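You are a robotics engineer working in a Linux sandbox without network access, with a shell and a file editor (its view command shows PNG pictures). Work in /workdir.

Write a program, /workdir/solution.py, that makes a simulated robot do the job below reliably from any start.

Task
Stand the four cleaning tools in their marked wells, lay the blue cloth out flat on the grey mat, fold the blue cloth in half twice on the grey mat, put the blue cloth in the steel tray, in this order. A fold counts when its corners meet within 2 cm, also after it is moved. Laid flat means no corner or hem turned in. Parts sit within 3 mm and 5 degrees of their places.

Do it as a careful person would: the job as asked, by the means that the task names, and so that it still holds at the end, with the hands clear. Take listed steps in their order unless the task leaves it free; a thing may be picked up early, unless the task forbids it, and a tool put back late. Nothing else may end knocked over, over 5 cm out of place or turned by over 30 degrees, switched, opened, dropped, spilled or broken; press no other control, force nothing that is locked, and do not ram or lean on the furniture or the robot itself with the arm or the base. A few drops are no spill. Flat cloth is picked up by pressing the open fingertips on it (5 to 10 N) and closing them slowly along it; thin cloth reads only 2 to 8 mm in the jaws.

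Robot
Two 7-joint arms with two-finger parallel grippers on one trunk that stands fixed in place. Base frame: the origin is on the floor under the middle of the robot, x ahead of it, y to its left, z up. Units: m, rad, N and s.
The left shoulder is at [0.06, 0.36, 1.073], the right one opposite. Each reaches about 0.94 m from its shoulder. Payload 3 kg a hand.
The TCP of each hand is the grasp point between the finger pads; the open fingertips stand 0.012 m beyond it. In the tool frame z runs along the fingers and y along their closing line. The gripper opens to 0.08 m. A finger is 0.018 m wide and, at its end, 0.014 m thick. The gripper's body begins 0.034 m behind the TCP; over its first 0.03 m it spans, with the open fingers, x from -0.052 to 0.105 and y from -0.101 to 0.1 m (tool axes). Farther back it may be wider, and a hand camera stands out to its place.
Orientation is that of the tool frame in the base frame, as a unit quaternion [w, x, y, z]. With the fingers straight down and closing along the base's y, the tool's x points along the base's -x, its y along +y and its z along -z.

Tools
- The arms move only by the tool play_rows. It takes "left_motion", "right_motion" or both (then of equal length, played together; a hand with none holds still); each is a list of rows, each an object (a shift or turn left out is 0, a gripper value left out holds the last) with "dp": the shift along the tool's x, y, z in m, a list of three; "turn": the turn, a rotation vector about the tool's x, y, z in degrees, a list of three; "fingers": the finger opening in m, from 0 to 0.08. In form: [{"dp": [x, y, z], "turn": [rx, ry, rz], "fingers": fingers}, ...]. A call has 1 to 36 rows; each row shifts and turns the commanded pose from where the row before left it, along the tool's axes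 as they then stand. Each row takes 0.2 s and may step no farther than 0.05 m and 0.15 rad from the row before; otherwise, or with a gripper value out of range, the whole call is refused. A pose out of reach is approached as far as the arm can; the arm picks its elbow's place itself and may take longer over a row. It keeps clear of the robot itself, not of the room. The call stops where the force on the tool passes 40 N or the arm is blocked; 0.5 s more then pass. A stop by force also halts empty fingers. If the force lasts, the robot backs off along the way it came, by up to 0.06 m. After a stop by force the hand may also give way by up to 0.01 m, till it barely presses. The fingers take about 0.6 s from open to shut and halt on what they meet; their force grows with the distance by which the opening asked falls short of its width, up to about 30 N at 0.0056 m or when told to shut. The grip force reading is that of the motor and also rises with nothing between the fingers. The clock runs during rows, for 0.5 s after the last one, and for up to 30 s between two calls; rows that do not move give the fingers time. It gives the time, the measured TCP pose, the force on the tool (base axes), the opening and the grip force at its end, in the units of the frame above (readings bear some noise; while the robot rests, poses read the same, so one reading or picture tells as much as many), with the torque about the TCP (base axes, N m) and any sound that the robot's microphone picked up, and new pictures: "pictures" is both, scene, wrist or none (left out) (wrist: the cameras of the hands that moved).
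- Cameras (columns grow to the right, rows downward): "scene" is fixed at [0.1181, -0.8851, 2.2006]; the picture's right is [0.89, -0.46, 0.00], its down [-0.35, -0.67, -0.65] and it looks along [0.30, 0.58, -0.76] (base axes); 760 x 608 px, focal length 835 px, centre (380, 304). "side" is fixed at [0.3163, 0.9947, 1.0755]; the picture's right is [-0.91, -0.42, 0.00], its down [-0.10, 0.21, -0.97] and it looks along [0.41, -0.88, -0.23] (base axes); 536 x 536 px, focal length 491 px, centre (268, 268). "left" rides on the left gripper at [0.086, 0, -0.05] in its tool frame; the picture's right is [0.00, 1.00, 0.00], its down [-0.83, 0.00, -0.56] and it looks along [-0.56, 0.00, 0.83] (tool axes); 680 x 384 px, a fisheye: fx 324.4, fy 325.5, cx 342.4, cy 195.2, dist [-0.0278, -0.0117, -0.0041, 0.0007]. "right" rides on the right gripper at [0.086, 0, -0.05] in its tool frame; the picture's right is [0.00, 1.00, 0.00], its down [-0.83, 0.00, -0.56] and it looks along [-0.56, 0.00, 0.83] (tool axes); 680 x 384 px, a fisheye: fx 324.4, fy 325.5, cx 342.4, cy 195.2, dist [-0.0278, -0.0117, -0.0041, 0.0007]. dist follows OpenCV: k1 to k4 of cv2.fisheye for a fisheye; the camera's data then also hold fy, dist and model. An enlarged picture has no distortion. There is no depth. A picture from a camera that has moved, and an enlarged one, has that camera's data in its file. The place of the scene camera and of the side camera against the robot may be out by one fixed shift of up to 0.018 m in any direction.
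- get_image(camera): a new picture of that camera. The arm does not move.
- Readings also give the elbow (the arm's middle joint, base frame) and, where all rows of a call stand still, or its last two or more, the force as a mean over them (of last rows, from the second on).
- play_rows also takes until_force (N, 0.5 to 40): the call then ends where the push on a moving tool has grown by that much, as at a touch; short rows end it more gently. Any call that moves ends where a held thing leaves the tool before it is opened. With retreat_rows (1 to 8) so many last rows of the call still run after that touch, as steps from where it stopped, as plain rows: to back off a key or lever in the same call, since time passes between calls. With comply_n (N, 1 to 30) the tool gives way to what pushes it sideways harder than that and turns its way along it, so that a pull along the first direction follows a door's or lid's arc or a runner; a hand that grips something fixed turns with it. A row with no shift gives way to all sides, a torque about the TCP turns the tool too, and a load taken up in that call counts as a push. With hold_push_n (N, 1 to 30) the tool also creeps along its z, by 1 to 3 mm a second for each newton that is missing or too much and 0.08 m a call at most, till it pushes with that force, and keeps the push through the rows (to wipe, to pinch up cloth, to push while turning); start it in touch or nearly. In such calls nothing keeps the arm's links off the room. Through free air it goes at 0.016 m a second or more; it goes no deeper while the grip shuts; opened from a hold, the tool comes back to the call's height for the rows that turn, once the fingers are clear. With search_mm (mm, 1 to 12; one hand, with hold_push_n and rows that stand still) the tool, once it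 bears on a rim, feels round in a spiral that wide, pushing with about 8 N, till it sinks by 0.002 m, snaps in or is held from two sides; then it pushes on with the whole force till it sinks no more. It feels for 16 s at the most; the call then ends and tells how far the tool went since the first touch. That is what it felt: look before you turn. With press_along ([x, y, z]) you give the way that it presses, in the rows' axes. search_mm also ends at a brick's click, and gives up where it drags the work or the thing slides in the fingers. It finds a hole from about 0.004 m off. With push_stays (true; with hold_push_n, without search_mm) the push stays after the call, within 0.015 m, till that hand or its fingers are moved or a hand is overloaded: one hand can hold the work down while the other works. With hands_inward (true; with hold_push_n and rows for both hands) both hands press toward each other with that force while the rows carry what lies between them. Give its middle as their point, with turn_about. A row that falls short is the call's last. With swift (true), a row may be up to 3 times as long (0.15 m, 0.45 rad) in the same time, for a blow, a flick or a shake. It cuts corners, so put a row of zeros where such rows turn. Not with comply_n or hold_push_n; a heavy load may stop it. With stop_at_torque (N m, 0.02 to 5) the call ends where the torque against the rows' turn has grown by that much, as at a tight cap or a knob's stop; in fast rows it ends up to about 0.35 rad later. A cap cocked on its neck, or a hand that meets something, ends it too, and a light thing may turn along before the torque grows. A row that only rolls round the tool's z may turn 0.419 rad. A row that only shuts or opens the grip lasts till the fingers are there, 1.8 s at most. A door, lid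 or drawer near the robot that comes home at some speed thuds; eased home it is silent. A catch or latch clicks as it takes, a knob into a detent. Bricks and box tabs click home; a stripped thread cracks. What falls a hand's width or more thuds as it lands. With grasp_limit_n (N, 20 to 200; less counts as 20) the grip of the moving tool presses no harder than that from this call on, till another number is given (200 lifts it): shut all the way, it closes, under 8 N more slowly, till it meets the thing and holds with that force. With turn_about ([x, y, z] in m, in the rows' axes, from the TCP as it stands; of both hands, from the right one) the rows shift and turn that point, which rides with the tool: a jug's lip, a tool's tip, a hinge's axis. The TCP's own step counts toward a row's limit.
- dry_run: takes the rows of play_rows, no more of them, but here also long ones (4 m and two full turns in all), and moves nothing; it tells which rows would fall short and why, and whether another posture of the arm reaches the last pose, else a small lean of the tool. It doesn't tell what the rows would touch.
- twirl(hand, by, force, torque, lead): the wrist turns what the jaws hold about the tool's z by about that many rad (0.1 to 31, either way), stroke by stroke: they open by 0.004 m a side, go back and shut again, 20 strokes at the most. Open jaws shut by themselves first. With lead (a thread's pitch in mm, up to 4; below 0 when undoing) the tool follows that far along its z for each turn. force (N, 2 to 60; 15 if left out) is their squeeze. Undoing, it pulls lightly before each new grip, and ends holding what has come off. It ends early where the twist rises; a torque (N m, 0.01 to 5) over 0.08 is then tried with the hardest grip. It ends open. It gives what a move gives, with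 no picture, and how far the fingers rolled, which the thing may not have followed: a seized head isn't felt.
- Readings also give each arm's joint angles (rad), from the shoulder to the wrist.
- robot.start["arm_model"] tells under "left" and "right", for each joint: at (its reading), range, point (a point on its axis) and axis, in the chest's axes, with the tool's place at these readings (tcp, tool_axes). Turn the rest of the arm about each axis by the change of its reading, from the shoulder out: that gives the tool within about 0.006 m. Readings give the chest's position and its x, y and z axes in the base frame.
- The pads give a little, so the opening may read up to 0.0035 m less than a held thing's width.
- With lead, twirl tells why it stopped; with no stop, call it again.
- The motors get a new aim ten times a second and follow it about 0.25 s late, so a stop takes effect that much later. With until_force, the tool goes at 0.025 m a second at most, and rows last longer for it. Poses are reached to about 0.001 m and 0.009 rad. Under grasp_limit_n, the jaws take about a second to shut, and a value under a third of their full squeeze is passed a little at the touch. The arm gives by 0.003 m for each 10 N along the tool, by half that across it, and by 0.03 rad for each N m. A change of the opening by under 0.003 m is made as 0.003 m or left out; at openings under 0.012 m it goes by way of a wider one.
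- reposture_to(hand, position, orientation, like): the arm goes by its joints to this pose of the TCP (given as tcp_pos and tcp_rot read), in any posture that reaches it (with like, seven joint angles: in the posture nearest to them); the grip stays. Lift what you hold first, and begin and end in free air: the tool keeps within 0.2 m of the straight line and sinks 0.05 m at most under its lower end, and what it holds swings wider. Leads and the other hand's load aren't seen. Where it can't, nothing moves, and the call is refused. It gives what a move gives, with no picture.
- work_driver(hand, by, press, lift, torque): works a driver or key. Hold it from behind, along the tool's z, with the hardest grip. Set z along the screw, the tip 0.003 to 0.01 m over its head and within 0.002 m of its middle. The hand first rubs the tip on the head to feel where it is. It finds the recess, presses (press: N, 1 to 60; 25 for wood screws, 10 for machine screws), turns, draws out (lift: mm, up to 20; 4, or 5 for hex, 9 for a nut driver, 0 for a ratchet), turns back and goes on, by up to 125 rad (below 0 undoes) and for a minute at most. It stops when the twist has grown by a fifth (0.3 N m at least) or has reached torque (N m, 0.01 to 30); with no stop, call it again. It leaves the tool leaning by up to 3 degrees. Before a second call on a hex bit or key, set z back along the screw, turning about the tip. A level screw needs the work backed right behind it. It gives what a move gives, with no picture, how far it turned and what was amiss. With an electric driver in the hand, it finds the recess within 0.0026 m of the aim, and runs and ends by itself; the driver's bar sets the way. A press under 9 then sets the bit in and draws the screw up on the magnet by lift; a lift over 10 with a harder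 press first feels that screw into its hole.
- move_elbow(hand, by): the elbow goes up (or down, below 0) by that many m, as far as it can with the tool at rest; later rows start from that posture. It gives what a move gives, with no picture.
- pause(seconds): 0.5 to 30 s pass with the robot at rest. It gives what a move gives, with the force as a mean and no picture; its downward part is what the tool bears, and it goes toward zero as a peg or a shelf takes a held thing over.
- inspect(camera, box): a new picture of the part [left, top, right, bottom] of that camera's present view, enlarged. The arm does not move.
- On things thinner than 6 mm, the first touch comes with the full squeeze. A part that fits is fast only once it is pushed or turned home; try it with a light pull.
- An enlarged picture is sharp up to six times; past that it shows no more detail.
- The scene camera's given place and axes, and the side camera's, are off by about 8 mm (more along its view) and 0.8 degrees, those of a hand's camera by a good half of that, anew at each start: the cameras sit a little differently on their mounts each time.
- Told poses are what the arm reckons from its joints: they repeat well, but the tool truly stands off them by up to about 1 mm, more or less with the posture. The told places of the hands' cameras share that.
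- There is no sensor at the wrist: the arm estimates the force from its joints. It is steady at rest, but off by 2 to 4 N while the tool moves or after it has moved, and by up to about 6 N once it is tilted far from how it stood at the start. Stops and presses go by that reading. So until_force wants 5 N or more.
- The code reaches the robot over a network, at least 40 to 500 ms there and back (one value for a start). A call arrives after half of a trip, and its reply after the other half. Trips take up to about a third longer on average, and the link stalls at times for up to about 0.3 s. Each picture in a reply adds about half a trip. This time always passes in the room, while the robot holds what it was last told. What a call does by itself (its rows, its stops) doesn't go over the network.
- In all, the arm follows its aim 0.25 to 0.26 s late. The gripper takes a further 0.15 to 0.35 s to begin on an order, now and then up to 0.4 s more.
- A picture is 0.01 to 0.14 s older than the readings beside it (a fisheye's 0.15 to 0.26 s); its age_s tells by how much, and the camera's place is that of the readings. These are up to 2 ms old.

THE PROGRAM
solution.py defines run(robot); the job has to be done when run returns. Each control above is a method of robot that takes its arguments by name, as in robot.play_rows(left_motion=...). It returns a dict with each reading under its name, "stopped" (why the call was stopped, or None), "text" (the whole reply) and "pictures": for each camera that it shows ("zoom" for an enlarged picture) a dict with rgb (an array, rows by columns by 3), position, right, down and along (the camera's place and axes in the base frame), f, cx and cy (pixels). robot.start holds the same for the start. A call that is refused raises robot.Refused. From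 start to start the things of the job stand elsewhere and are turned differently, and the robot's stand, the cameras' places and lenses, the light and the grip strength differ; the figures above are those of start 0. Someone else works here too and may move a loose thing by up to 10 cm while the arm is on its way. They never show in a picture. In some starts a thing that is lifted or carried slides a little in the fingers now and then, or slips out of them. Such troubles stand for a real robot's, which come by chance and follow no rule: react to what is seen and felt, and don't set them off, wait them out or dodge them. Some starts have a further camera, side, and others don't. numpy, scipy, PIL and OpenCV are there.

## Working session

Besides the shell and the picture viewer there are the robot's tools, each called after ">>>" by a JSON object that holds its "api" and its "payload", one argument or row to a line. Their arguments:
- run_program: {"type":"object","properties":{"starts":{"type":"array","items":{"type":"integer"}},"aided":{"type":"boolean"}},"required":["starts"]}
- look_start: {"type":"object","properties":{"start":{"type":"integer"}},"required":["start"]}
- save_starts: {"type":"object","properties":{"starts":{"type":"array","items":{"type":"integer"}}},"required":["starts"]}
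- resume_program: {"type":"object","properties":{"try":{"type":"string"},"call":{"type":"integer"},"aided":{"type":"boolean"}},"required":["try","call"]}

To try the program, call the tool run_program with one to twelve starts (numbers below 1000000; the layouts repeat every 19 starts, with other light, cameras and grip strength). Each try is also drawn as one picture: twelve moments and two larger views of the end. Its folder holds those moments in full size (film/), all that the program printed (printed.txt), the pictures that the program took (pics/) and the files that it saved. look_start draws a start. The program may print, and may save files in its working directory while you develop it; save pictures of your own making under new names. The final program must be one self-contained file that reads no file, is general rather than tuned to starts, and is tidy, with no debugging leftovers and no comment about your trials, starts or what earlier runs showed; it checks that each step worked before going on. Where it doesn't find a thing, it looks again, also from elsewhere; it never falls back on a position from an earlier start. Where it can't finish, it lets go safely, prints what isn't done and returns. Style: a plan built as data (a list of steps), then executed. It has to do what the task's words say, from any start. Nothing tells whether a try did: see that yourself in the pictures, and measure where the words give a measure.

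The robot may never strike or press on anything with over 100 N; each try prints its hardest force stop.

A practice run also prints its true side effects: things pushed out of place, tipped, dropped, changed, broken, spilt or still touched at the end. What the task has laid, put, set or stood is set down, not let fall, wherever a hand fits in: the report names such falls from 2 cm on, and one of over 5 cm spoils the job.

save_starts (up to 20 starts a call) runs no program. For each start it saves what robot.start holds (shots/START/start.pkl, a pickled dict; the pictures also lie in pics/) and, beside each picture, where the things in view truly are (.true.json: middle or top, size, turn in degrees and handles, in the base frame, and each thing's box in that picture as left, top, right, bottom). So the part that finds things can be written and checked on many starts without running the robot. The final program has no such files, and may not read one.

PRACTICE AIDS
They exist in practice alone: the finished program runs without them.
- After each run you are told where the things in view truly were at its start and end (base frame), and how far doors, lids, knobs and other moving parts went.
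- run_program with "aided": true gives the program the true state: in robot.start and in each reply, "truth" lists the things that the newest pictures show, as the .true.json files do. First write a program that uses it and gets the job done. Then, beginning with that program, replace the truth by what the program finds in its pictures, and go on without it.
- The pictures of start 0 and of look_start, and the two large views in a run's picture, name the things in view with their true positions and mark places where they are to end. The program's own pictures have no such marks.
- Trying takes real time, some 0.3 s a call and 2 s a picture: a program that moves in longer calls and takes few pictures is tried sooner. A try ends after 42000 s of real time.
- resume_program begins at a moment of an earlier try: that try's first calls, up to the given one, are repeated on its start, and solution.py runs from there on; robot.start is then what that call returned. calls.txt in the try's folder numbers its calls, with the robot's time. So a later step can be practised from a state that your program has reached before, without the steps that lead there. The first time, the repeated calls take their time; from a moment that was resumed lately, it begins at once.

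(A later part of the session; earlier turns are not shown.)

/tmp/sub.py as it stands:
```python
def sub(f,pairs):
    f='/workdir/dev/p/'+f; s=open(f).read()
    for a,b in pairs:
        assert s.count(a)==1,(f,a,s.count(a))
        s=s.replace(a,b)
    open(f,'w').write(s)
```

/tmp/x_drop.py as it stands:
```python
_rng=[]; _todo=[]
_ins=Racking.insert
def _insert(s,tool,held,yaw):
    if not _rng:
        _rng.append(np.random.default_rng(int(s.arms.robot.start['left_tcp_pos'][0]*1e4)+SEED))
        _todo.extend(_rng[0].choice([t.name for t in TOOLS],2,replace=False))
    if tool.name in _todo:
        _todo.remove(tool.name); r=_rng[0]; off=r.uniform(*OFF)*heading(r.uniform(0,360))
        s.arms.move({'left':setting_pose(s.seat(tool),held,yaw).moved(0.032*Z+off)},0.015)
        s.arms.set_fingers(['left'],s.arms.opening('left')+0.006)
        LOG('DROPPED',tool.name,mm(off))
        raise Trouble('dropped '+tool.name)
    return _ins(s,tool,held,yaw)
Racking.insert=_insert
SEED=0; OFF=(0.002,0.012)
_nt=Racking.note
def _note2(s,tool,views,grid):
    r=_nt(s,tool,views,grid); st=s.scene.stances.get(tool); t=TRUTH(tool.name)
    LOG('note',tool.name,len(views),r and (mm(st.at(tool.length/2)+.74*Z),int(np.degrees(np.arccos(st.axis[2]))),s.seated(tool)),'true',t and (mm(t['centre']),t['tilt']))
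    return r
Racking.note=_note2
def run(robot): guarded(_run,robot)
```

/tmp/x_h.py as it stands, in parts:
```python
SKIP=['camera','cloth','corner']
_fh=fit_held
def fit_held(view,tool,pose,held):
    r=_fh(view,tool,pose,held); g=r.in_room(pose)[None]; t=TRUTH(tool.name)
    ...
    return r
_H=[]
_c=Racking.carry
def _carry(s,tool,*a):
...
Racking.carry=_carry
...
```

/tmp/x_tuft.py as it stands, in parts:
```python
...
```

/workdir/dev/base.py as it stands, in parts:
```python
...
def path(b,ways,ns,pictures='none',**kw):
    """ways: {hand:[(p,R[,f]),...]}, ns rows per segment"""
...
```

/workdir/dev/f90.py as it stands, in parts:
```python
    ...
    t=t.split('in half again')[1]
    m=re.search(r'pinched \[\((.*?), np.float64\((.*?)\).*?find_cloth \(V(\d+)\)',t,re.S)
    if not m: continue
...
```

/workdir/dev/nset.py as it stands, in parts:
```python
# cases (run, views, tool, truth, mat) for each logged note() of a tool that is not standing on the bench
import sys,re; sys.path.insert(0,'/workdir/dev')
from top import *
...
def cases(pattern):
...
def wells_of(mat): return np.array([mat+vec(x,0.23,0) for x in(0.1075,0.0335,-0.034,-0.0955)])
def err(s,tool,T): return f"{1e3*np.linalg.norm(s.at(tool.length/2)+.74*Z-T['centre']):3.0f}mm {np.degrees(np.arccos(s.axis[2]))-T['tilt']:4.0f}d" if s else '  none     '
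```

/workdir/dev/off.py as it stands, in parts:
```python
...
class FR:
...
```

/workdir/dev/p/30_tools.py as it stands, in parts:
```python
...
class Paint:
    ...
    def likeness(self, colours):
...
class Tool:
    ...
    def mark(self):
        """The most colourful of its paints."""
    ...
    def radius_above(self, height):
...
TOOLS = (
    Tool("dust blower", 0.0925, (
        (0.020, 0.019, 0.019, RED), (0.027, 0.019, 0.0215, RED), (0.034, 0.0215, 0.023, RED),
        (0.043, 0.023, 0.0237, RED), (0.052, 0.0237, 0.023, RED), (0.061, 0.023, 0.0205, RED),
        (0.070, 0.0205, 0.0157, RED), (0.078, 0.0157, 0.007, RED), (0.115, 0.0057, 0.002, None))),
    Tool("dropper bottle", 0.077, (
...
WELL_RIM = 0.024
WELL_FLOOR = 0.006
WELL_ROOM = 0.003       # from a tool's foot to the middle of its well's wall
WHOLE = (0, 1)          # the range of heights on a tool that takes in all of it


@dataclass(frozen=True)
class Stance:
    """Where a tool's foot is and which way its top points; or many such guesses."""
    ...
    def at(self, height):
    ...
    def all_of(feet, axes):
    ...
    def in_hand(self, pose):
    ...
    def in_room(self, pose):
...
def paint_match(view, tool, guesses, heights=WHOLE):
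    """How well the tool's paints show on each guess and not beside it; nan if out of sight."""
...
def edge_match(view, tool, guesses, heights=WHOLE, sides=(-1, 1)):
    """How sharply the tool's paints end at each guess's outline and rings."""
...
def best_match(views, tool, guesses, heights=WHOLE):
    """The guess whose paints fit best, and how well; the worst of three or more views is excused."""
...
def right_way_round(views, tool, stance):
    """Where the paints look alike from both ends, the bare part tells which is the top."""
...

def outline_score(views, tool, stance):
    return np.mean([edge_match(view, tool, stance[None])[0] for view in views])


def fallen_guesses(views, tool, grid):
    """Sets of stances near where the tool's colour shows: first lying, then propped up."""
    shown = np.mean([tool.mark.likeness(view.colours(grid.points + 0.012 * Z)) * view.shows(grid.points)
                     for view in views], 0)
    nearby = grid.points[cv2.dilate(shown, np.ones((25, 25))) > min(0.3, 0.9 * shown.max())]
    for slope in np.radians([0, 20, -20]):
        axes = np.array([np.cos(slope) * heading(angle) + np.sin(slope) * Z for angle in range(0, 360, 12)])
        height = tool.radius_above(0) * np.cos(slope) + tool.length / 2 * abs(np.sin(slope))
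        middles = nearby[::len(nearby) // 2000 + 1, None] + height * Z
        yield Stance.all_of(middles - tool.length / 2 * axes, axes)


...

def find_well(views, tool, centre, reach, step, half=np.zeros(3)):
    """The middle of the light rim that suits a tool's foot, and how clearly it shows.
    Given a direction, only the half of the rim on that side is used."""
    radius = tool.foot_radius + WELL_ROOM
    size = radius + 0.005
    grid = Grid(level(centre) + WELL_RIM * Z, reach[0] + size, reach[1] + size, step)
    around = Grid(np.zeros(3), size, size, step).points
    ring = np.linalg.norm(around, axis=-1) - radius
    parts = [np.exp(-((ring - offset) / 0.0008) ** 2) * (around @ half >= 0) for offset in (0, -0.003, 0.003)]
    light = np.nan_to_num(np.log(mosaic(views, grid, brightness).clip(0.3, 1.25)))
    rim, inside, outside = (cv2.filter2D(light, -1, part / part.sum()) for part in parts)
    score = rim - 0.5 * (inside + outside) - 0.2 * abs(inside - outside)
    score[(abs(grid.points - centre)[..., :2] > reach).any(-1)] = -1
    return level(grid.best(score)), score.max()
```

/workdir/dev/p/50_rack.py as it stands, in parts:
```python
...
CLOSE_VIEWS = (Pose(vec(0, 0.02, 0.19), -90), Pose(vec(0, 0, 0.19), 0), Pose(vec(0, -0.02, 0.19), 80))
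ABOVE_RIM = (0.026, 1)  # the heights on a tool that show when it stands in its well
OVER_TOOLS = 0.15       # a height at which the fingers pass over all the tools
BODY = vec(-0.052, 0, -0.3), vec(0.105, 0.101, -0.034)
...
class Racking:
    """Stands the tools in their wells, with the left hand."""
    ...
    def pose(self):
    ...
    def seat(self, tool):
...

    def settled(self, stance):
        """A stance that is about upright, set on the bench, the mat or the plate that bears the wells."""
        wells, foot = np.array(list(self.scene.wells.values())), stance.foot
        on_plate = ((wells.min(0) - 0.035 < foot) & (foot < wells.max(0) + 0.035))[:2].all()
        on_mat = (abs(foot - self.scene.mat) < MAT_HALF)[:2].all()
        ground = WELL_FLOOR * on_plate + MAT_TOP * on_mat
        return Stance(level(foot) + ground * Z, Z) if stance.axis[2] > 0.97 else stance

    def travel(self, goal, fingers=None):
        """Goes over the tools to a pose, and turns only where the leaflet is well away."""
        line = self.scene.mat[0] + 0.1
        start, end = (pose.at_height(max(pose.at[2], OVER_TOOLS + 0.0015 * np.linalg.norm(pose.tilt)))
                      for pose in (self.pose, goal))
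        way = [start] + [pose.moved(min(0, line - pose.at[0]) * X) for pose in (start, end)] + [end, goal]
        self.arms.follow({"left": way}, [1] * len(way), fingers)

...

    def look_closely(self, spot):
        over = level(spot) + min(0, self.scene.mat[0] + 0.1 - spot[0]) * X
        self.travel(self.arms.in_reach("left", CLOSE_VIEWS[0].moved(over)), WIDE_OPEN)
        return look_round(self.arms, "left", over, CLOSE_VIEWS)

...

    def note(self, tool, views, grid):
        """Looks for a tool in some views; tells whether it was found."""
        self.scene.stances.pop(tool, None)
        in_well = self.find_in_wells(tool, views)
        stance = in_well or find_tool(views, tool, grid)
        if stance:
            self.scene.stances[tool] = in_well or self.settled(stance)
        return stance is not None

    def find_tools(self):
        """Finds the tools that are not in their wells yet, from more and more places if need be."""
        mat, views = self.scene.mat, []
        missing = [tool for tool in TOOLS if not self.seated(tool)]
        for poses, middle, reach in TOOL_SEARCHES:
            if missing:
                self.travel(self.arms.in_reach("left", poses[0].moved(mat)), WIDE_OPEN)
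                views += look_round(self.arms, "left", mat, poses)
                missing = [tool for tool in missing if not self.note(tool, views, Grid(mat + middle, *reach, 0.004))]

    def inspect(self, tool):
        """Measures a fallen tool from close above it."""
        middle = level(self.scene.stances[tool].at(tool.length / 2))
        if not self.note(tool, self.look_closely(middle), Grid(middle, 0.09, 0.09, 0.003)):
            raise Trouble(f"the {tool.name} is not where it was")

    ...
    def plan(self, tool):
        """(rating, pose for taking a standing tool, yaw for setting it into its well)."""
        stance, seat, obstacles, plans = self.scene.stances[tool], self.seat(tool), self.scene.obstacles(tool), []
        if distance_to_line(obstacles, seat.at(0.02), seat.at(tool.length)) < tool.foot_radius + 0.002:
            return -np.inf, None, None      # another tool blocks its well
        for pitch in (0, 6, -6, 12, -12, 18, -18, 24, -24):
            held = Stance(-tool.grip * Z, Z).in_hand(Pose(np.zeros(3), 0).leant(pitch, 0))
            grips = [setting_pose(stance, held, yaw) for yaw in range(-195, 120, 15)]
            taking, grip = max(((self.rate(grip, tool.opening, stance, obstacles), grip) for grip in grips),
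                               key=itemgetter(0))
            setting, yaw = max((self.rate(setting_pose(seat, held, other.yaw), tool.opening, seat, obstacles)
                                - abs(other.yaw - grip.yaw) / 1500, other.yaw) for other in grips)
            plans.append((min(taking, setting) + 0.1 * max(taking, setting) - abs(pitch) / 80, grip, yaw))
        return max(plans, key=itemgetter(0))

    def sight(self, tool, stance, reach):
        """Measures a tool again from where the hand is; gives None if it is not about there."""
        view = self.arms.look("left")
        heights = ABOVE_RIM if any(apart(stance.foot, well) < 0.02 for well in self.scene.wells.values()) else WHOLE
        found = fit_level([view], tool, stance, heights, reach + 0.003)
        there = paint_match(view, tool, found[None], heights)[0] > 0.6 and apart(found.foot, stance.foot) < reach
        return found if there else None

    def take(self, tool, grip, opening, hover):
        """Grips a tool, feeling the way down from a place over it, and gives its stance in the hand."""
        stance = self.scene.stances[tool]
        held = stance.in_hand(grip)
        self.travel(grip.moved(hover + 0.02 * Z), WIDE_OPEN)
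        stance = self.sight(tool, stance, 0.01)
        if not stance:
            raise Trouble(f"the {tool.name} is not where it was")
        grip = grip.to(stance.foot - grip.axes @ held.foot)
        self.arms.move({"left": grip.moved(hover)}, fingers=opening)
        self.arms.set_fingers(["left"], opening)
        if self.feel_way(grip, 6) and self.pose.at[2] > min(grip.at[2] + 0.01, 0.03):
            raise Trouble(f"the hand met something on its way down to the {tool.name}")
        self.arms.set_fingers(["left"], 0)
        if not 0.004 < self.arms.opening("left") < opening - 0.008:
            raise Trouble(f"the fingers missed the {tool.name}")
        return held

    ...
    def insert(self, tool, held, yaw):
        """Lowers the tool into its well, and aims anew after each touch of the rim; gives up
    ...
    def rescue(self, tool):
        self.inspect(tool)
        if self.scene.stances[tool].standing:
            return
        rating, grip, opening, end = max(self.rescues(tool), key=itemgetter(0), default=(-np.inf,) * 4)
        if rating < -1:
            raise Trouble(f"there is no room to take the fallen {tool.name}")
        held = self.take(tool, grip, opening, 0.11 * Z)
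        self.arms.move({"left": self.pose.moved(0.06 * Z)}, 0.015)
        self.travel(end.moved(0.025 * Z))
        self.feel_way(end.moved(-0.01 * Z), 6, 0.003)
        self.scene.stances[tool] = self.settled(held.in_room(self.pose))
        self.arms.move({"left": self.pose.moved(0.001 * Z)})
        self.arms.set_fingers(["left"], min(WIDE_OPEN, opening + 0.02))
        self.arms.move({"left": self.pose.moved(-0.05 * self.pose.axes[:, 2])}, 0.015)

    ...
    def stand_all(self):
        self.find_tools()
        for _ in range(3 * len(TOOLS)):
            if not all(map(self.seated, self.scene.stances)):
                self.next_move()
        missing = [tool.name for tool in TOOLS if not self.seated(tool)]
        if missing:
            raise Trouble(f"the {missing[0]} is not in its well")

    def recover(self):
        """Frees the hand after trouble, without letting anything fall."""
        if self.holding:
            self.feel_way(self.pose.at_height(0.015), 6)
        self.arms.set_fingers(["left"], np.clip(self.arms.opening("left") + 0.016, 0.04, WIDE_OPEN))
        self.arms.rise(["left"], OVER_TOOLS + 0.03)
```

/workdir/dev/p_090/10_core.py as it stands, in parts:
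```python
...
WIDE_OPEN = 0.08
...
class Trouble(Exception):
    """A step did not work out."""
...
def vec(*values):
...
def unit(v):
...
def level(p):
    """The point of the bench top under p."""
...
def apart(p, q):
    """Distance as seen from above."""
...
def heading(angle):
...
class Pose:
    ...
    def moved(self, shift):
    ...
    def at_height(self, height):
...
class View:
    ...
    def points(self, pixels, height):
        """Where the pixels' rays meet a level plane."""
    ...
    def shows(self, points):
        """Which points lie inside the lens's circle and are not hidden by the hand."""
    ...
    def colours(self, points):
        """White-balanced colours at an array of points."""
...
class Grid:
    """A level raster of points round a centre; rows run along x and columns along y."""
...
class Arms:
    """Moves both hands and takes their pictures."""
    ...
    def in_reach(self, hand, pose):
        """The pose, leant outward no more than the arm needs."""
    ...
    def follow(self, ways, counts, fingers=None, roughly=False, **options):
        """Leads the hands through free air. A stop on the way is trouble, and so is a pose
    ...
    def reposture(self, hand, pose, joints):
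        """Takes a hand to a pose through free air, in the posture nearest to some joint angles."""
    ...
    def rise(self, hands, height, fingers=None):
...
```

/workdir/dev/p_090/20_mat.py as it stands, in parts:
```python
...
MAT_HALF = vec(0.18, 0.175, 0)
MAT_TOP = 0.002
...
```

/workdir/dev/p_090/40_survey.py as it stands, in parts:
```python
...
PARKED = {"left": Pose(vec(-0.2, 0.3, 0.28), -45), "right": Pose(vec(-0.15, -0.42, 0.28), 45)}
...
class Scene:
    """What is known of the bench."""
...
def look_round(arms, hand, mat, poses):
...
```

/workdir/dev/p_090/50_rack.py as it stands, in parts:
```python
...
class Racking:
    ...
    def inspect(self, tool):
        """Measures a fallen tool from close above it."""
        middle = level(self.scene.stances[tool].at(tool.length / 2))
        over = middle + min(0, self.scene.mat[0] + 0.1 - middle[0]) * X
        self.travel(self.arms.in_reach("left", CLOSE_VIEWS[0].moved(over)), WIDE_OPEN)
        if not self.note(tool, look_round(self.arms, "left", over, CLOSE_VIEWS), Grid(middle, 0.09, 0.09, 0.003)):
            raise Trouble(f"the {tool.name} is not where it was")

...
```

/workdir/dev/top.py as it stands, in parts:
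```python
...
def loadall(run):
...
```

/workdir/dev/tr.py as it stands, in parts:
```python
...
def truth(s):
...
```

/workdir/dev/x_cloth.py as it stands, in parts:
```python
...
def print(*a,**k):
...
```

```bash
cd /workdir; python3 - <<'E'
import sys,re; sys.path.insert(0,'/tmp'); from sub import sub
s=open('dev/p/30_tools.py').read()
a=s.index('def fallen_guesses'); b=s.index('def find_well(')
s=s[:a]+'''def guess_sets(views, tool, grid, wells):
    """Sets of stances, the likeliest first, each with the way to refine one and the heights that
    show: upright, lying, propped up, standing on a well's rim, and in a well at any lean."""
    yield Stance.all_of(grid.points, Z), fit_level, WHOLE
    shown = np.mean([tool.mark.likeness(view.colours(grid.points + 0.012 * Z)) * view.shows(grid.points)
                     for view in views], 0)
    nearby = grid.points[cv2.dilate(shown, np.ones((25, 25))) > min(0.3, 0.9 * shown.max())]
    for slope in np.radians([0, 20, -20]):
        axes = np.array([np.cos(slope) * heading(angle) + np.sin(slope) * Z for angle in range(0, 360, 12)])
        height = tool.radius_above(0) * np.cos(slope) + tool.length / 2 * abs(np.sin(slope))
        middles = nearby[::len(nearby) // 2000 + 1, None] + height * Z
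        yield Stance.all_of(middles - tool.length / 2 * axes, axes), fit_freely, WHOLE
    mouths, axes = wells[:, None, None] + WELL_RIM * Z, unit(Grid(Z, 0.6, 0.6, 0.05).points)
    yield Stance.all_of(mouths + Grid(0 * Z, 0.024, 0.024, 0.003).points, Z), fit_level, WHOLE
    yield Stance.all_of(mouths - 0.014 * axes, axes), fit_freely, ABOVE_RIM


def find_tool(views, tool, grid, wells):
    """A tool's stance, upright or fallen; or None."""
    found, best, colour_fit = None, 0, 0
    for rank, (guesses, fit, heights) in enumerate(guess_sets(views, tool, grid, wells)):
        stance, score = best_match(views, tool, guesses, heights)
        if score > max(0.3, colour_fit - 0.3):
            clear = [view for view in views if paint_match(view, tool, stance[None], heights)[0] > 0.25]
            stance = fit(clear, tool, stance, heights)
            if stance.axis[2] < 0.5:
                stance = right_way_round(clear, tool, stance)
            score = max(score, best_match(views, tool, stance[None], heights)[1])
            merit = score + outline_score(clear, tool, stance, heights) - 0.04 * min(rank, 3)
            floor = -0.008 if heights == WHOLE else WELL_FLOOR - 0.004
            if merit > best and min(stance.foot[2], stance.at(tool.length)[2]) > floor:
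                found, best, colour_fit = stance, merit, score
        if best > 1.55:
            break
    return found if best > 1.05 else None


'''+s[b:]
open('dev/p/30_tools.py','w').write(s)
sub('30_tools.py',[
('''def outline_score(views, tool, stance):
    return np.mean([edge_match(view, tool, stance[None])[0] for view in views])''',
'''def outline_score(views, tool, stance, heights=WHOLE):
    return np.mean([edge_match(view, tool, stance[None], heights)[0] for view in views])'''),
('''WHOLE = (0, 1)          # the range of heights on a tool that takes in all of it
''','''WHOLE = (0, 1)          # the range of heights on a tool that takes in all of it
ABOVE_RIM = (0.026, 1)  # the heights on a tool that show when it stands in its well
''')])
s=open('dev/p/50_rack.py').read()
a=s.index('    def settled('); b=s.index('    def travel(')
s=s[:a]+'''    def at_a_well(self, stance):
        return any(apart(stance.foot, well) < tool.foot_radius + 0.008 for tool, well in self.scene.wells.items())

    def settled(self, tool, stance):
        """A stance that is about upright, set in the tool's well or else on the bench, the mat
        or the plate that bears the wells."""
        wells, foot = np.array(list(self.scene.wells.values())), stance.foot
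        if stance.standing and apart(stance.at(0.06), self.scene.wells[tool]) < 0.004:
            return self.seat(tool)
        if stance.axis[2] < 0.97 or self.at_a_well(stance):
            return stance
        on_plate = ((wells.min(0) - 0.035 < foot) & (foot < wells.max(0) + 0.035))[:2].all()
        on_mat = (abs(foot - self.scene.mat) < MAT_HALF)[:2].all()
        return Stance(level(foot) + (WELL_FLOOR * on_plate + MAT_TOP * on_mat) * Z, Z)

    def unwind(self):
        """Brings the arm back to its usual posture if the hand's turns have wound the shoulder up."""
        if abs(self.arms.reply["left_joint angles"][0]) > 1.4:
            home = PARKED["left"].moved(self.scene.mat)
            self.arms.follow({"left": [self.pose.at_height(home.at[2]), home]}, [1, 1], roughly=True)
            self.arms.reposture("left", home, USUAL_POSTURE)

'''+s[b:]
a=s.index('    def look_closely('); b=s.index('    def find_tools(')
s=s[:a]+'''    def note(self, tool, views, grid):
        """Looks for a tool in some views; tells whether it was found."""
        self.scene.stances.pop(tool, None)
        stance = find_tool(views, tool, grid, np.array(list(self.scene.wells.values())))
        if stance:
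            self.scene.stances[tool] = self.settled(tool, stance)
        return stance is not None

'''+s[b:]
open('dev/p/50_rack.py','w').write(s)
sub('50_rack.py',[
('''ABOVE_RIM = (0.026, 1)  # the heights on a tool that show when it stands in its well
''','''USUAL_POSTURE = (0, 0, 0, 2.3, 0, 1, 0.8)
'''),
('''        """Measures a fallen tool from close above it."""''','''        """Measures a tool from close above it."""'''),
('''        if not self.note(tool, self.look_closely(middle), Grid(middle, 0.09, 0.09, 0.003)):
''','''        over = middle + min(0, self.scene.mat[0] + 0.1 - middle[0]) * X
        self.travel(self.arms.in_reach("left", CLOSE_VIEWS[0].moved(over)), WIDE_OPEN)
        if not self.note(tool, look_round(self.arms, "left", over, CLOSE_VIEWS), Grid(middle, 0.09, 0.09, 0.003)):
'''),
('''        heights = ABOVE_RIM if any(apart(stance.foot, well) < 0.02 for well in self.scene.wells.values()) else WHOLE
''','''        heights = ABOVE_RIM if self.at_a_well(stance) else WHOLE
'''),
('self.settled(held.in_room(self.pose))','self.settled(tool, held.in_room(self.pose))'),
('''        held = stance.in_hand(grip)
        self.travel(grip.moved(hover''','''        held = stance.in_hand(grip)
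        self.unwind()
        self.travel(grip.moved(hover'''),
('''        self.arms.rise(["left"], OVER_TOOLS + 0.03)''','''        self.arms.rise(["left"], OVER_TOOLS + 0.03)
        self.unwind()'''),
('''            raise Trouble(f"the {missing[0]} is not in its well")
''','''            raise Trouble(f"the {missing[0]} is not in its well")
        self.unwind()
'''),
])
E
cat > /tmp/w5.py <<'E'
import sys,time; sys.path.insert(0,'/workdir/dev')
from nset import *
from multiprocessing import Pool
C=list(cases(sys.argv[1]))
V=loadall('090_start2001')
for g in ([36,38,40],[98,100,102],[181,183,185],[181,183,185,190,192,194]):
    vs=[V[n][0] for n in g]
    for tool in TOOLS:
        T=vs[-1].truth[tool.name]
        if abs(T['centre'][1]-.345)<.02: C.append(('090_startW',g[-1],vs,tool,T,vec(.768,.115,0),False))
for s,gs in (('091_start2001',[[255,257,259]]),):
    pass
def f(i):
    run,n,vs,tool,T,mat,close=C[i]; W=wells_of(mat)
    r=find_tool(vs,tool,Grid(level(np.array(T['centre'])),.09,.09,.003),W)
    off=r and 1e3*apart(r.at(.06),W[TOOLS.index(tool)])
    e=1e3*np.linalg.norm(r.at(tool.length/2)+.74*Z-T['centre']) if r else 99
    return f"{run[9:]:5}{n:4} {tool.name.split()[1]:7}{'C' if close else 'f'} t{T['tilt']:<4}{err(r,tool,T)} off {off or 0:.1f}" if T['tilt']<60 or e>5 else None
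with Pool(2) as p: print('\n'.join(filter(None,p.map(f,range(len(C))))))
E
OMP_NUM_THREADS=1 python3 /tmp/w5.py '091_start*'
```

```text
1      64 tube   C t13    1mm    0d off 11.3
10     83 brush  C t0     1mm    0d off 10.0
2      66 brush  C t1     1mm   -1d off 10.0
2001  154 tube   f t92   15mm   -6d off 80.4
2001  268 blower C t13    1mm    1d off 12.6
3      47 bottle C t21    1mm    0d off 19.7
5      40 tube   f t73    6mm   13d off 237.1
5     180 brush  C t0     1mm    0d off 11.0
8      47 bottle C t0     2mm    0d off 1.1
8      73 tube   C t0     2mm    0d off 1.0
W      40 bottle f t17    3mm    3d off 15.3
W     102 bottle f t17    1mm    1d off 14.9
W     102 tube   f t0     1mm    2d off 0.6
W     185 blower f t0     1mm    1d off 1.9
W     185 bottle f t17    2mm    2d off 15.2
W     185 tube   f t0     1mm    1d off 0.9
W     185 brush  f t0     3mm    3d off 2.5
W     194 blower f t0     3mm    2d off 2.1
W     194 bottle f t17    2mm    2d off 15.4
W     194 tube   f t0     1mm    1d off 1.3
W     194 brush  f t0     2mm    3d off 2.0
```

```bash
cd /workdir; cat > /tmp/w6.py <<'E'
import sys,time; sys.path.insert(0,'/workdir/dev')
from nset import *
def mk(mat):
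    a=Arms(FR({})); sc=Scene(); sc.mat=mat; sc.wells=dict(zip(TOOLS,wells_of(mat)))
    along,up=np.mgrid[0:0.43:0.01,0:0.27:0.01].reshape(2,-1,1); sc.leaflet=mat+vec(0.235,0.3,0)+along*-Y+up*vec(.55,0,1)
    r=Racking(a,sc); sc.stances={t:r.seat(t) for t in TOOLS}; return r
if __name__=='__main__':
  for mat in (vec(.768,.115,0),vec(.618,.065,0)):
    for tool in TOOLS:
        o=[]
        for d in range(0,360,60):
            r=mk(mat); ax=unit(Z+np.tan(np.radians(18))*heading(d)); r.scene.stances[tool]=Stance(r.scene.wells[tool]+WELL_RIM*Z-.01*ax,ax)
            t0=time.time(); o.append(round(r.plan(tool)[0],2))
        print(mat[:2],tool.name,o,round(time.time()-t0,1))
E
python3 /tmp/w6.py | sed 's/np.float64//g'
```

```text
[0.768 0.115] dust blower [-inf, 0.92, 1.19, (1.14), 1.19, 0.92] 0.3
[0.768 0.115] dropper bottle [(0.17), (1.19), (1.15), (0.6), (1.17), (1.2)] 0.6
[0.768 0.115] swab tube [(1.31), (1.31), (1.31), (1.18), (1.31), (1.31)] 0.7
[0.768 0.115] lens brush [(1.04), (1.17), (1.18), (1.18), (1.18), (1.15)] 0.7
[0.618 0.065] dust blower [1.32, 1.32, 1.32, 1.21, 1.32, 1.32] 0.7
[0.618 0.065] dropper bottle [(0.17), (1.19), (1.15), (0.61), (1.17), (1.2)] 0.7
[0.618 0.065] swab tube [(1.31), (1.31), (1.31), (1.18), (1.31), (1.31)] 0.7
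[0.618 0.065] lens brush [(1.04), (1.17), (1.18), (1.18), (1.18), (1.15)] 0.7
```

```bash
cd /workdir; python3 - <<'E'
import sys; sys.path.insert(0,'/tmp'); from sub import sub
sub('50_rack.py',[('(0, 6, -6, 12, -12, 18, -18, 24, -24)','(0, 6, -6, 12, -12, 18, -18, 24, -24, 32, 40)')])
E
python3 /tmp/w6.py | sed 's/np.float64//g' | head -2; dev/build.sh dev/x_log.py dev/x_cloth.py /tmp/x_h.py /tmp/x_drop.py; cp /tmp/x_drop.py /tmp/x_h.py /tmp/sub.py /tmp/x_tuft.py dev/
```

```text
[0.768 0.115] dust blower [(0.79), 0.92, 1.19, (1.14), 1.19, 0.92] 0.3
[0.768 0.115] dropper bottle [(0.22), (1.19), (1.15), (0.6), (1.17), (1.2)] 0.5
1880 lines
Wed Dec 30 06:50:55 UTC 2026
```

>>> {"api": "run_program", "payload": {
  "starts": [2001,2,3,7,9,12,13,14],
  "aided": true
}}

```text
start 2001: the program ran to its end; ended at 635 s after 304 calls; force stops 0; side effects: none; picture: runs/092_start2001/film.png
truly, at the start (base frame, m): dust blower middle [0.578, 0.46, 0.797], turned 70.0 degrees; dropper bottle middle [0.649, 0.495, 0.785], turned -121.0 degrees; swab tube middle [0.854, 0.47, 0.789], turned -86.0 degrees; lens brush middle [0.752, 0.453, 0.791], turned -117.0 degrees; blue cloth middle [0.628, -0.226, 0.746], its own corners [[0.56, -0.337, 0.741], [0.715, -0.374, 0.741], [0.619, -0.145, 0.749], [0.555, -0.073, 0.741]], 52% lying open; grey mat top [0.768, 0.115, 0.742], turned -90.0 degrees; steel tray top [0.913, -0.21, 0.744], turned -90.0 degrees; steel tray middle [0.913, -0.21, 0.752], turned -90.0 degrees
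truly, at the end (base frame, m): dust blower middle [0.876, 0.346, 0.803], turned -94.0 degrees; dropper bottle middle [0.802, 0.345, 0.791], turned -61.0 degrees; swab tube middle [0.733, 0.345, 0.795], turned 13.0 degrees; lens brush middle [0.672, 0.345, 0.798], turned -57.0 degrees; blue cloth middle [0.628, -0.226, 0.746], its own corners [[0.56, -0.337, 0.741], [0.715, -0.374, 0.741], [0.619, -0.145, 0.749], [0.555, -0.073, 0.741]], 52% lying open; grey mat top [0.768, 0.115, 0.742], turned -90.0 degrees; steel tray top [0.913, -0.21, 0.744], turned -90.0 degrees; leaflet middle [1.075, 0.167, 0.873], turned -90.0 degrees; thumb nut middle [0.908, 0.648, 0.746], turned 90.0 degrees; thumb nut middle [0.838, 0.648, 0.746], turned 90.0 degrees; glass trap chamber middle [0.983, 0.648, 0.775], turned -90.0 degrees; thumb nut middle [0.768, 0.648, 0.746], turned 90.0 degrees; magnet coil middle [0.943, 0.748, 0.749], turned -90.0 degrees; cooling plate middle [0.793, 0.747, 0.745], turned -90.0 degrees
Trouble: stopped in row 5 (left hand): the held thing left the tool; the commanded pose is now the measured one
Trouble: dropped swab tube
Trouble: stopped in row 3 (left hand): the held thing left the tool; the commanded pose is now the measured one
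Trouble: the hand met something on its way down to the lens brush
Trouble: dropped dust blower
The job is done.

start 2: the program ran to its end; ended at 567 s after 232 calls; force stops 0; side effects: none; picture: runs/092_start2/film.png
truly, at the start (base frame, m): dust blower middle [0.591, 0.404, 0.797], turned 59.0 degrees; dropper bottle middle [0.826, 0.402, 0.785], turned -64.0 degrees; swab tube middle [0.75, 0.365, 0.789], turned -91.0 degrees; lens brush middle [0.688, 0.413, 0.791], turned -91.0 degrees; blue cloth middle [0.591, -0.299, 0.746], its own corners [[0.503, -0.394, 0.741], [0.647, -0.462, 0.741], [0.598, -0.218, 0.75], [0.55, -0.134, 0.741]], 50% lying open; grey mat top [0.718, 0.065, 0.742], turned -90.0 degrees; steel tray top [0.863, -0.26, 0.744], turned -90.0 degrees
truly, at the end (base frame, m): dust blower middle [0.825, 0.295, 0.803], turned 59.0 degrees; dropper bottle middle [0.752, 0.295, 0.791], turned 167.0 degrees; swab tube middle [0.684, 0.295, 0.795], turned 10.0 degrees; lens brush middle [0.622, 0.296, 0.798], turned -44.0 degrees; blue cloth middle [0.591, -0.299, 0.746], its own corners [[0.503, -0.394, 0.741], [0.647, -0.462, 0.741], [0.598, -0.218, 0.75], [0.55, -0.134, 0.741]], 50% lying open; grey mat top [0.718, 0.065, 0.742], turned -90.0 degrees; steel tray top [0.863, -0.26, 0.744], turned -90.0 degrees; thumb nut middle [0.718, 0.598, 0.746], turned 90.0 degrees; thumb nut middle [0.788, 0.598, 0.746], turned 90.0 degrees
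Trouble: dropped dropper bottle
Trouble: the hand met something on its way down to the dropper bottle
Trouble: dropped lens brush
The job is done.

start 3: the program ran to its end; ended at 526 s after 252 calls; force stops 0; side effects: none; picture: runs/092_start3/film.png
truly, at the start (base frame, m): dust blower middle [0.575, 0.518, 0.797], turned 129.0 degrees; dropper bottle middle [0.842, 0.517, 0.785], turned 152.0 degrees; swab tube middle [0.763, 0.512, 0.789], turned -84.0 degrees; lens brush middle [0.635, 0.493, 0.791], turned -96.0 degrees; blue cloth middle [0.601, -0.191, 0.746], its own corners [[0.514, -0.286, 0.741], [0.659, -0.353, 0.741], [0.609, -0.109, 0.749], [0.559, -0.026, 0.741]], 51% lying open; grey mat top [0.718, 0.165, 0.742], turned -90.0 degrees; steel tray top [0.863, -0.16, 0.744], turned -90.0 degrees; steel tray middle [0.863, -0.16, 0.752], turned -90.0 degrees
truly, at the end (base frame, m): dust blower middle [0.825, 0.395, 0.803], turned 129.0 degrees; dropper bottle middle [0.752, 0.396, 0.791], turned -90.0 degrees; swab tube middle [0.685, 0.395, 0.795], turned -79.0 degrees; lens brush middle [0.623, 0.395, 0.798], turned -73.0 degrees; blue cloth middle [0.601, -0.191, 0.746], its own corners [[0.514, -0.286, 0.741], [0.659, -0.353, 0.741], [0.609, -0.109, 0.749], [0.559, -0.026, 0.741]], 51% lying open; grey mat top [0.718, 0.165, 0.742], turned -90.0 degrees; steel tray top [0.863, -0.16, 0.744], turned -90.0 degrees; thumb nut middle [0.718, 0.698, 0.746], turned 90.0 degrees; thumb nut middle [0.788, 0.698, 0.746], turned 90.0 degrees; thumb nut middle [0.858, 0.698, 0.746], turned 90.0 degrees; leaflet middle [1.028, 0.242, 0.873], turned -82.0 degrees; cooling plate middle [0.743, 0.797, 0.745], turned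 -90.0 degrees; glass trap chamber middle [0.933, 0.698, 0.775], turned -90.0 degrees
Trouble: stopped in row 3 (left hand): the held thing left the tool; the commanded pose is now the measured one
Trouble: dropped dropper bottle
Trouble: dropped lens brush
Trouble: the fingers missed the lens brush
Trouble: the lens brush is not where it was
Trouble: the lens brush is not where it was
Trouble: the lens brush is not where it was
The job is done.

start 7: the program ran to its end; ended at 763 s after 288 calls; force stops 0; side effects: none; picture: runs/092_start7/film.png
truly, at the start (base frame, m): dust blower middle [0.524, 0.376, 0.797], turned -86.0 degrees; dropper bottle middle [0.614, 0.437, 0.785], turned 36.0 degrees; swab tube middle [0.744, 0.397, 0.789], turned -72.0 degrees; lens brush middle [0.681, 0.405, 0.791], turned -58.0 degrees; blue cloth middle [0.537, -0.288, 0.746], its own corners [[0.483, -0.405, 0.741], [0.641, -0.425, 0.741], [0.52, -0.208, 0.749], [0.447, -0.144, 0.741]], 51% lying open; grey mat top [0.618, 0.065, 0.742], turned -90.0 degrees; steel tray top [0.763, -0.26, 0.744], turned -90.0 degrees; steel tray middle [0.763, -0.26, 0.752], turned -90.0 degrees
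truly, at the end (base frame, m): dust blower middle [0.725, 0.295, 0.803], turned -84.0 degrees; dropper bottle middle [0.53, 0.144, 0.757], turned 62.0 degrees; swab tube middle [0.504, 0.014, 0.754], turned 140.0 degrees; lens brush middle [0.73, 0.454, 0.748], turned -44.0 degrees; blue cloth middle [0.537, -0.288, 0.746], its own corners [[0.483, -0.405, 0.741], [0.641, -0.425, 0.741], [0.52, -0.208, 0.749], [0.447, -0.144, 0.741]], 51% lying open; grey mat top [0.618, 0.065, 0.742], turned -90.0 degrees; steel tray top [0.763, -0.26, 0.744], turned -90.0 degrees; thumb nut middle [0.618, 0.598, 0.746], turned 90.0 degrees; thumb nut middle [0.688, 0.598, 0.746], turned 90.0 degrees
Trouble: dropped dropper bottle
Trouble: stopped in row 14 (left hand): the held thing left the tool; the commanded pose is now the measured one
Trouble: stopped in row 8 (left hand): the held thing left the tool; the commanded pose is now the measured one
Trouble: a pose is out of reach
Trouble: there is no room to take the fallen lens brush
Trouble: there is no room to take the fallen lens brush
Trouble: there is no room to take the fallen lens brush
Trouble: there is no room to take the fallen lens brush
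Trouble: there is no room to take the fallen lens brush
Trouble: there is no room to take the fallen lens brush
Not done: stand the four tools in their wells

start 9: the program ran to its end; ended at 1177 s after 415 calls; force stops 1, the hardest at 42 N; side effects: ck bottle on the floor; picture: runs/092_start9/film.png
truly, at the start (base frame, m): dust blower middle [0.561, 0.563, 0.797], turned -99.0 degrees; dropper bottle middle [0.784, 0.497, 0.785], turned -113.0 degrees; swab tube middle [0.84, 0.432, 0.789], turned -56.0 degrees; lens brush middle [0.601, 0.491, 0.791], turned -64.0 degrees; blue cloth middle [0.548, -0.184, 0.746], its own corners [[0.459, -0.277, 0.741], [0.601, -0.348, 0.741], [0.558, -0.103, 0.749], [0.511, -0.019, 0.741]], 51% lying open; grey mat top [0.668, 0.165, 0.742], turned -90.0 degrees; steel tray top [0.813, -0.16, 0.744], turned -90.0 degrees; steel tray middle [0.813, -0.16, 0.752], turned -90.0 degrees; thumb nut middle [0.668, 0.698, 0.746], turned 90.0 degrees
truly, at the end (base frame, m): dust blower middle [0.776, 0.394, 0.803], turned -98.0 degrees; dropper bottle middle [0.214, 0.194, 0.015], turned -64.0 degrees; swab tube middle [0.635, 0.395, 0.795], turned -56.0 degrees; lens brush middle [0.571, 0.395, 0.798], turned -10.0 degrees; blue cloth middle [0.548, -0.184, 0.746], its own corners [[0.459, -0.277, 0.741], [0.601, -0.348, 0.741], [0.558, -0.103, 0.749], [0.511, -0.019, 0.741]], 51% lying open; grey mat top [0.668, 0.165, 0.742], turned -90.0 degrees; steel tray top [0.813, -0.16, 0.744], turned -90.0 degrees; thumb nut middle [0.668, 0.698, 0.746], turned 90.0 degrees; thumb nut middle [0.738, 0.698, 0.746], turned 90.0 degrees; cooling plate middle [0.693, 0.797, 0.745], turned -90.0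 degrees
Trouble: dropped dropper bottle
Trouble: the dropper bottle is not where it was
Trouble: stopped in row 6 (left hand): the held thing left the tool; the commanded pose is now the measured one
Trouble: dropped lens brush
Trouble: the fingers missed the lens brush
Trouble: the dropper bottle is not in its well
Trouble: the dropper bottle is not in its well
Trouble: the dropper bottle is not in its well
Trouble: the dropper bottle is not in its well
Trouble: the dropper bottle is not in its well
Not done: stand the four tools in their wells

start 12: the program ran to its end; ended at 674 s after 273 calls; force stops 0; side effects: none; picture: runs/092_start12/film.png
truly, at the start (base frame, m): dust blower middle [0.453, 0.434, 0.797], turned -16.0 degrees; dropper bottle middle [0.854, 0.445, 0.785], turned -27.0 degrees; swab tube middle [0.583, 0.458, 0.789], turned -114.0 degrees; lens brush middle [0.531, 0.45, 0.791], turned -123.0 degrees; blue cloth middle [0.454, -0.252, 0.746], its own corners [[0.364, -0.344, 0.741], [0.505, -0.417, 0.741], [0.465, -0.172, 0.749], [0.418, -0.086, 0.741]], 51% lying open; grey mat top [0.568, 0.115, 0.742], turned -90.0 degrees; steel tray top [0.713, -0.21, 0.744], turned -90.0 degrees; steel tray middle [0.713, -0.21, 0.752], turned -90.0 degrees; thumb nut middle [0.568, 0.648, 0.746], turned 90.0 degrees; thumb nut middle [0.638, 0.648, 0.746], turned 90.0 degrees
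truly, at the end (base frame, m): dust blower middle [0.675, 0.345, 0.803], turned -16.0 degrees; dropper bottle middle [0.854, 0.445, 0.785], turned -27.0 degrees; swab tube middle [0.577, 0.397, 0.756], turned -166.0 degrees; lens brush middle [0.569, 0.623, 0.748], turned 61.0 degrees; blue cloth middle [0.454, -0.252, 0.746], its own corners [[0.364, -0.344, 0.741], [0.505, -0.417, 0.741], [0.465, -0.172, 0.749], [0.418, -0.086, 0.741]], 51% lying open; grey mat top [0.568, 0.115, 0.742], turned -90.0 degrees; steel tray top [0.713, -0.21, 0.744], turned -90.0 degrees; thumb nut middle [0.568, 0.648, 0.746], turned 90.0 degrees; thumb nut middle [0.638, 0.648, 0.746], turned 90.0 degrees
Trouble: dropped swab tube
Trouble: the hand met something on its way down to the swab tube
Trouble: the hand met something on its way down to the swab tube
Trouble: the hand met something on its way down to the swab tube
Trouble: the hand met something on its way down to the swab tube
Trouble: the hand met something on its way down to the swab tube
Trouble: the hand met something on its way down to the swab tube
Trouble: the hand met something on its way down to the swab tube
Trouble: it found no way there; nothing moved
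Trouble: the hand met something on its way down to the swab tube
Trouble: dropped lens brush
Not done: stand the four tools in their wells

start 13: the program ran to its end; ended at 754 s after 296 calls; force stops 0; side effects: ck brush on the floor; picture: runs/092_start13/film.png
truly, at the start (base frame, m): dust blower middle [0.578, 0.412, 0.797], turned -40.0 degrees; dropper bottle middle [0.818, 0.45, 0.785], turned 50.0 degrees; swab tube middle [0.785, 0.385, 0.789], turned -88.0 degrees; lens brush middle [0.65, 0.427, 0.791], turned -62.0 degrees; blue cloth middle [0.588, -0.295, 0.746], its own corners [[0.517, -0.403, 0.741], [0.67, -0.446, 0.741], [0.582, -0.214, 0.75], [0.522, -0.139, 0.741]], 52% lying open; grey mat top [0.718, 0.065, 0.742], turned -90.0 degrees; steel tray top [0.863, -0.26, 0.744], turned -90.0 degrees; steel tray middle [0.863, -0.26, 0.752], turned -90.0 degrees
truly, at the end (base frame, m): dust blower middle [0.825, 0.295, 0.803], turned -39.0 degrees; dropper bottle middle [0.752, 0.296, 0.791], turned 51.0 degrees; swab tube middle [0.684, 0.295, 0.795], turned -69.0 degrees; lens brush middle [0.371, 0.733, 0.008], turned -28.0 degrees; blue cloth middle [0.588, -0.295, 0.746], its own corners [[0.517, -0.403, 0.741], [0.67, -0.446, 0.741], [0.582, -0.214, 0.75], [0.522, -0.139, 0.741]], 52% lying open; grey mat top [0.718, 0.065, 0.742], turned -90.0 degrees; steel tray top [0.863, -0.26, 0.744], turned -90.0 degrees; thumb nut middle [0.718, 0.598, 0.746], turned 90.0 degrees; thumb nut middle [0.788, 0.598, 0.746], turned 90.0 degrees; cooling plate middle [0.743, 0.697, 0.745], turned -90.0 degrees
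Trouble: dropped swab tube
Trouble: dropped lens brush
Trouble: the lens brush is not in its well
Trouble: the lens brush is not in its well
Trouble: the lens brush is not in its well
Trouble: the lens brush is not in its well
Trouble: the lens brush is not in its well
Trouble: the lens brush is not in its well
Trouble: the lens brush is not in its well
Trouble: the lens brush is not in its well
Not done: stand the four tools in their wells

start 14: the program ran to its end; ended at 1195 s after 430 calls; force stops 0; side effects: ck brush on the floor; picture: runs/092_start14/film.png
truly, at the start (base frame, m): dust blower middle [0.789, 0.495, 0.797], turned -8.0 degrees; dropper bottle middle [0.702, 0.55, 0.785], turned 155.0 degrees; swab tube middle [0.646, 0.509, 0.789], turned -107.0 degrees; lens brush middle [0.524, 0.487, 0.791], turned -70.0 degrees; blue cloth middle [0.539, -0.182, 0.746], its own corners [[0.468, -0.293, 0.741], [0.624, -0.333, 0.741], [0.533, -0.1, 0.749], [0.469, -0.028, 0.741]], 51% lying open; grey mat top [0.618, 0.165, 0.742], turned -90.0 degrees; steel tray top [0.763, -0.16, 0.744], turned -90.0 degrees; thumb nut middle [0.618, 0.698, 0.746], turned 90.0 degrees; thumb nut middle [0.688, 0.698, 0.746], turned 90.0 degrees; steel tray middle [0.763, -0.16, 0.752], turned -90.0 degrees; thumb nut middle [0.758, 0.698, 0.746], turned 90.0 degrees
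truly, at the end (base frame, m): dust blower middle [0.726, 0.395, 0.803], turned -126.0 degrees; dropper bottle middle [0.653, 0.395, 0.791], turned 155.0 degrees; swab tube middle [0.584, 0.396, 0.795], turned -107.0 degrees; lens brush middle [0.299, 0.378, 0.008], turned 50.0 degrees; blue cloth middle [0.539, -0.182, 0.746], its own corners [[0.468, -0.293, 0.741], [0.624, -0.333, 0.741], [0.533, -0.1, 0.749], [0.469, -0.028, 0.741]], 51% lying open; grey mat top [0.618, 0.165, 0.742], turned -90.0 degrees; steel tray top [0.763, -0.16, 0.744], turned -90.0 degrees; thumb nut middle [0.618, 0.698, 0.746], turned 90.0 degrees; thumb nut middle [0.688, 0.698, 0.746], turned 90.0 degrees; cooling plate middle [0.643, 0.797, 0.745], turned -90.0 degrees
Trouble: dropped lens brush
Trouble: dropped dust blower
Trouble: the hand met something on its way down to the dust blower
Trouble: the hand met something on its way down to the dust blower
Trouble: the hand met something on its way down to the dust blower
Trouble: the hand met something on its way down to the dust blower
Trouble: the lens brush is not in its well
Trouble: the lens brush is not in its well
Trouble: the lens brush is not in its well
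Trouble: the lens brush is not in its well
Not done: stand the four tools in their wells
```

```bash
cd /workdir; F(){ sed -e 's/ \+/ /g' -e 's/dropper //g;s/lens //g;s/dust //g;s/swab //g;s/the hand met something on its way down to the/MET/;s/stopped in //;s/(left hand): //' | cut -c1-${1:-150}; }; echo 12; grep "take (\., \|rescue\|note swab" runs/092_start12/log.txt | F | sed -n 2,7p; grep -B3 "found no way" runs/092_start12/log.txt | F 100; echo 14; grep "blower" runs/092_start14/log.txt | grep "take\|note\|rescue" | F | sed -n 3,9p; echo 9; grep "bottle\|STOP.*force on the tool p\|STOP.*N" runs/092_start9/log.txt | grep -v "HELD\|PRINT\|carried" | F 165| sed -n 3,17p; echo 7;  grep "rescue\|take\|TEXT" runs/092_start7/log.txt | F 165| sed -n 2,12p
```

```text
12
[40 76s] note tube 3 ([577.2, 396.3, 757.7], 94, False) true ([577.0, 397.0, 756.0], 95)
[47 97s] note tube 3 ([577.1, 396.7, 756.3], 94, False) true ([577.0, 397.0, 756.0], 95)
[54 122s] take (., tube, P([0.5764 0.3928 0.018 ] y80 t[16.8 -2.9]), 0.0406, [0. 0. 0.11]) TROUBLE MET tube
[54 122s] rescue (., tube) TROUBLE MET tube
[65 148s] note tube 3 ([576.7, 396.2, 758.2], 94, False) true ([577.0, 397.0, 756.0], 95)
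[72 168s] note tube 3 ([576.9, 396.8, 756.3], 93, False) true ([577.0, 397.0, 756.0], 95)
[204 520s] take (., tube, P([0.5763 0.3925 0.018 ] y80 t[16.8 -2.8]), 0.0406, [0. 0. 0.11]) TROUBLE 
[204 520s] rescue (., tube) TROUBLE MET tube
[204 520s] PRINT Trouble: MET tube
[208 527s] PRINT Trouble: it found no way there; nothing moved
14
[98 220s] take (blower, P([0.7892 0.4953 0.0925] y0 t[ 0. -0.]), 0.0268, [0. 0. 0.05]) -> S([0. 0. 0.0925] [ 0. 0. -1.]) | true [0.789, 0.495, 0.798] 
[111 244s] note blower 3 ([745.8, 411.3, 766.9], 81, False) true ([781.0, 433.0, 765.0], 114)
[136 318s] note blower 3 ([780.8, 432.8, 766.7], 92, False) true ([781.0, 433.0, 765.0], 114)
[141 338s] take (., blower, P([0.7607 0.4141 0.0281] y-137 t[ 19.1 -20.5]), 0.0653, [0. 0. 0.11]) TROUBLE MET blower
[141 338s] rescue (., blower) TROUBLE MET blower
[150 360s] note blower 3 ([780.6, 430.7, 770.2], 88, False) true ([784.0, 433.0, 765.0], 114)
[175 438s] note blower 3 ([783.4, 432.9, 765.5], 94, False) true ([784.0, 433.0, 765.0], 114)
9
[31 66s] DROPPED bottle [8.5, -5.2, 0.0]
[40 85s] note bottle 3 ([760.8, 509.6, 754.7], 91, False) true ([760.0, 510.0, 755.0], 90)
[47 107s] note bottle 3 ([760.7, 509.9, 755.1], 88, False) true ([760.0, 510.0, 755.0], 90)
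[55 130s] take (bottle, P([0.7673 0.4965 0.018 ] y-64 t[0. 0.]), 0.0486, [0. 0. 0.11]) -> S([-0.03 -0. 0.0039] [ 1. -0. -0.023]) | true [0.761, 0.511, 0.755] tilt 90
[60 141s] STOP row 1 the force on the tool passed its limit at 42 N (the readings are from after the 
[61 144s] rescue (bottle) -> None | true [0.214, 0.194, 0.015] tilt 91
[68 164s] note bottle 3 False true ([214.0, 194.0, 15.0], 90)
[68 164s] rescue (., bottle) TROUBLE the bottle is not where it was
[78 188s] note bottle 3 False true ([214.0, 194.0, 15.0], 90)
[85 207s] note bottle 6 False true ([214.0, 194.0, 15.0], 90)
[96 236s] note bottle 11 False true ([214.0, 194.0, 15.0], 90)
[130 319s] note bottle 3 False true ([214.0, 194.0, 15.0], 90)
[137 336s] note bottle 6 False true ([214.0, 194.0, 15.0], 90)
[148 366s] note bottle 11 False true ([214.0, 194.0, 15.0], 90)
[184 448s] note bottle 3 False true ([214.0, 194.0, 15.0], 90)
7
[55 132s] take (bottle, P([0.6519 0.4336 0.018 ] y-47 t[0. 0.]), 0.0420, [0. 0. 0.11]) -> S([-0.077 0. 0.0033] [ 1. 0. -0.015]) | true [0.676, 0.411, 0.755] tilt 90
[57 134s] TEXT heard: thud
[57 137s] rescue (., bottle) TROUBLE row 14 the held thing left the tool; the commanded pose is now the measured one
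[83 204s] take (tube, P([0.7421 0.3979 0.09 ] y0 t[ 0. -0.]), 0.0400, [0. 0. 0.05]) -> S([0. 0. 0.09] [ 0. 0. -1.]) | true [0.744, 0.398, 0.789] tilt 0
[118 293s] take (tube, P([0.6678 0.3775 0.018 ] y-101 t[0. 0.]), 0.0400, [0. 0. 0.11]) -> S([-0.012 -0. 0.0067] [ 1. 0. -0.001]) | true [0.676, 0.414, 0.751] tilt 89
[120 295s] TEXT left hand out of reach, approached as far as the arm can: row 28 (row 28: joint 1, 7 at its end (1 is at the shoulder); short by 0.025 m and 0.0 rad)
[120 301s] rescue (., tube) TROUBLE a pose is out of reach
[121 301s] TEXT left hand out of reach, approached as far as the arm can: row 4 (row 4: joint 1, 7 at its end (1 is at the shoulder); short by 0.006 m and 0.017 rad)
[147 373s] take (blower, P([0.5233 0.3771 0.0925] y0 t[ 0. -0.]), 0.0268, [0. 0. 0.05]) -> S([0. 0. 0.0925] [ 0. 0. -1.]) | true [0.524, 0.377, 0.798] tilt 1
[165 404s] rescue (., brush) TROUBLE there is no room to take the fallen brush
[165 404s] PRINT Trouble: there is no room to take the fallen brush
```

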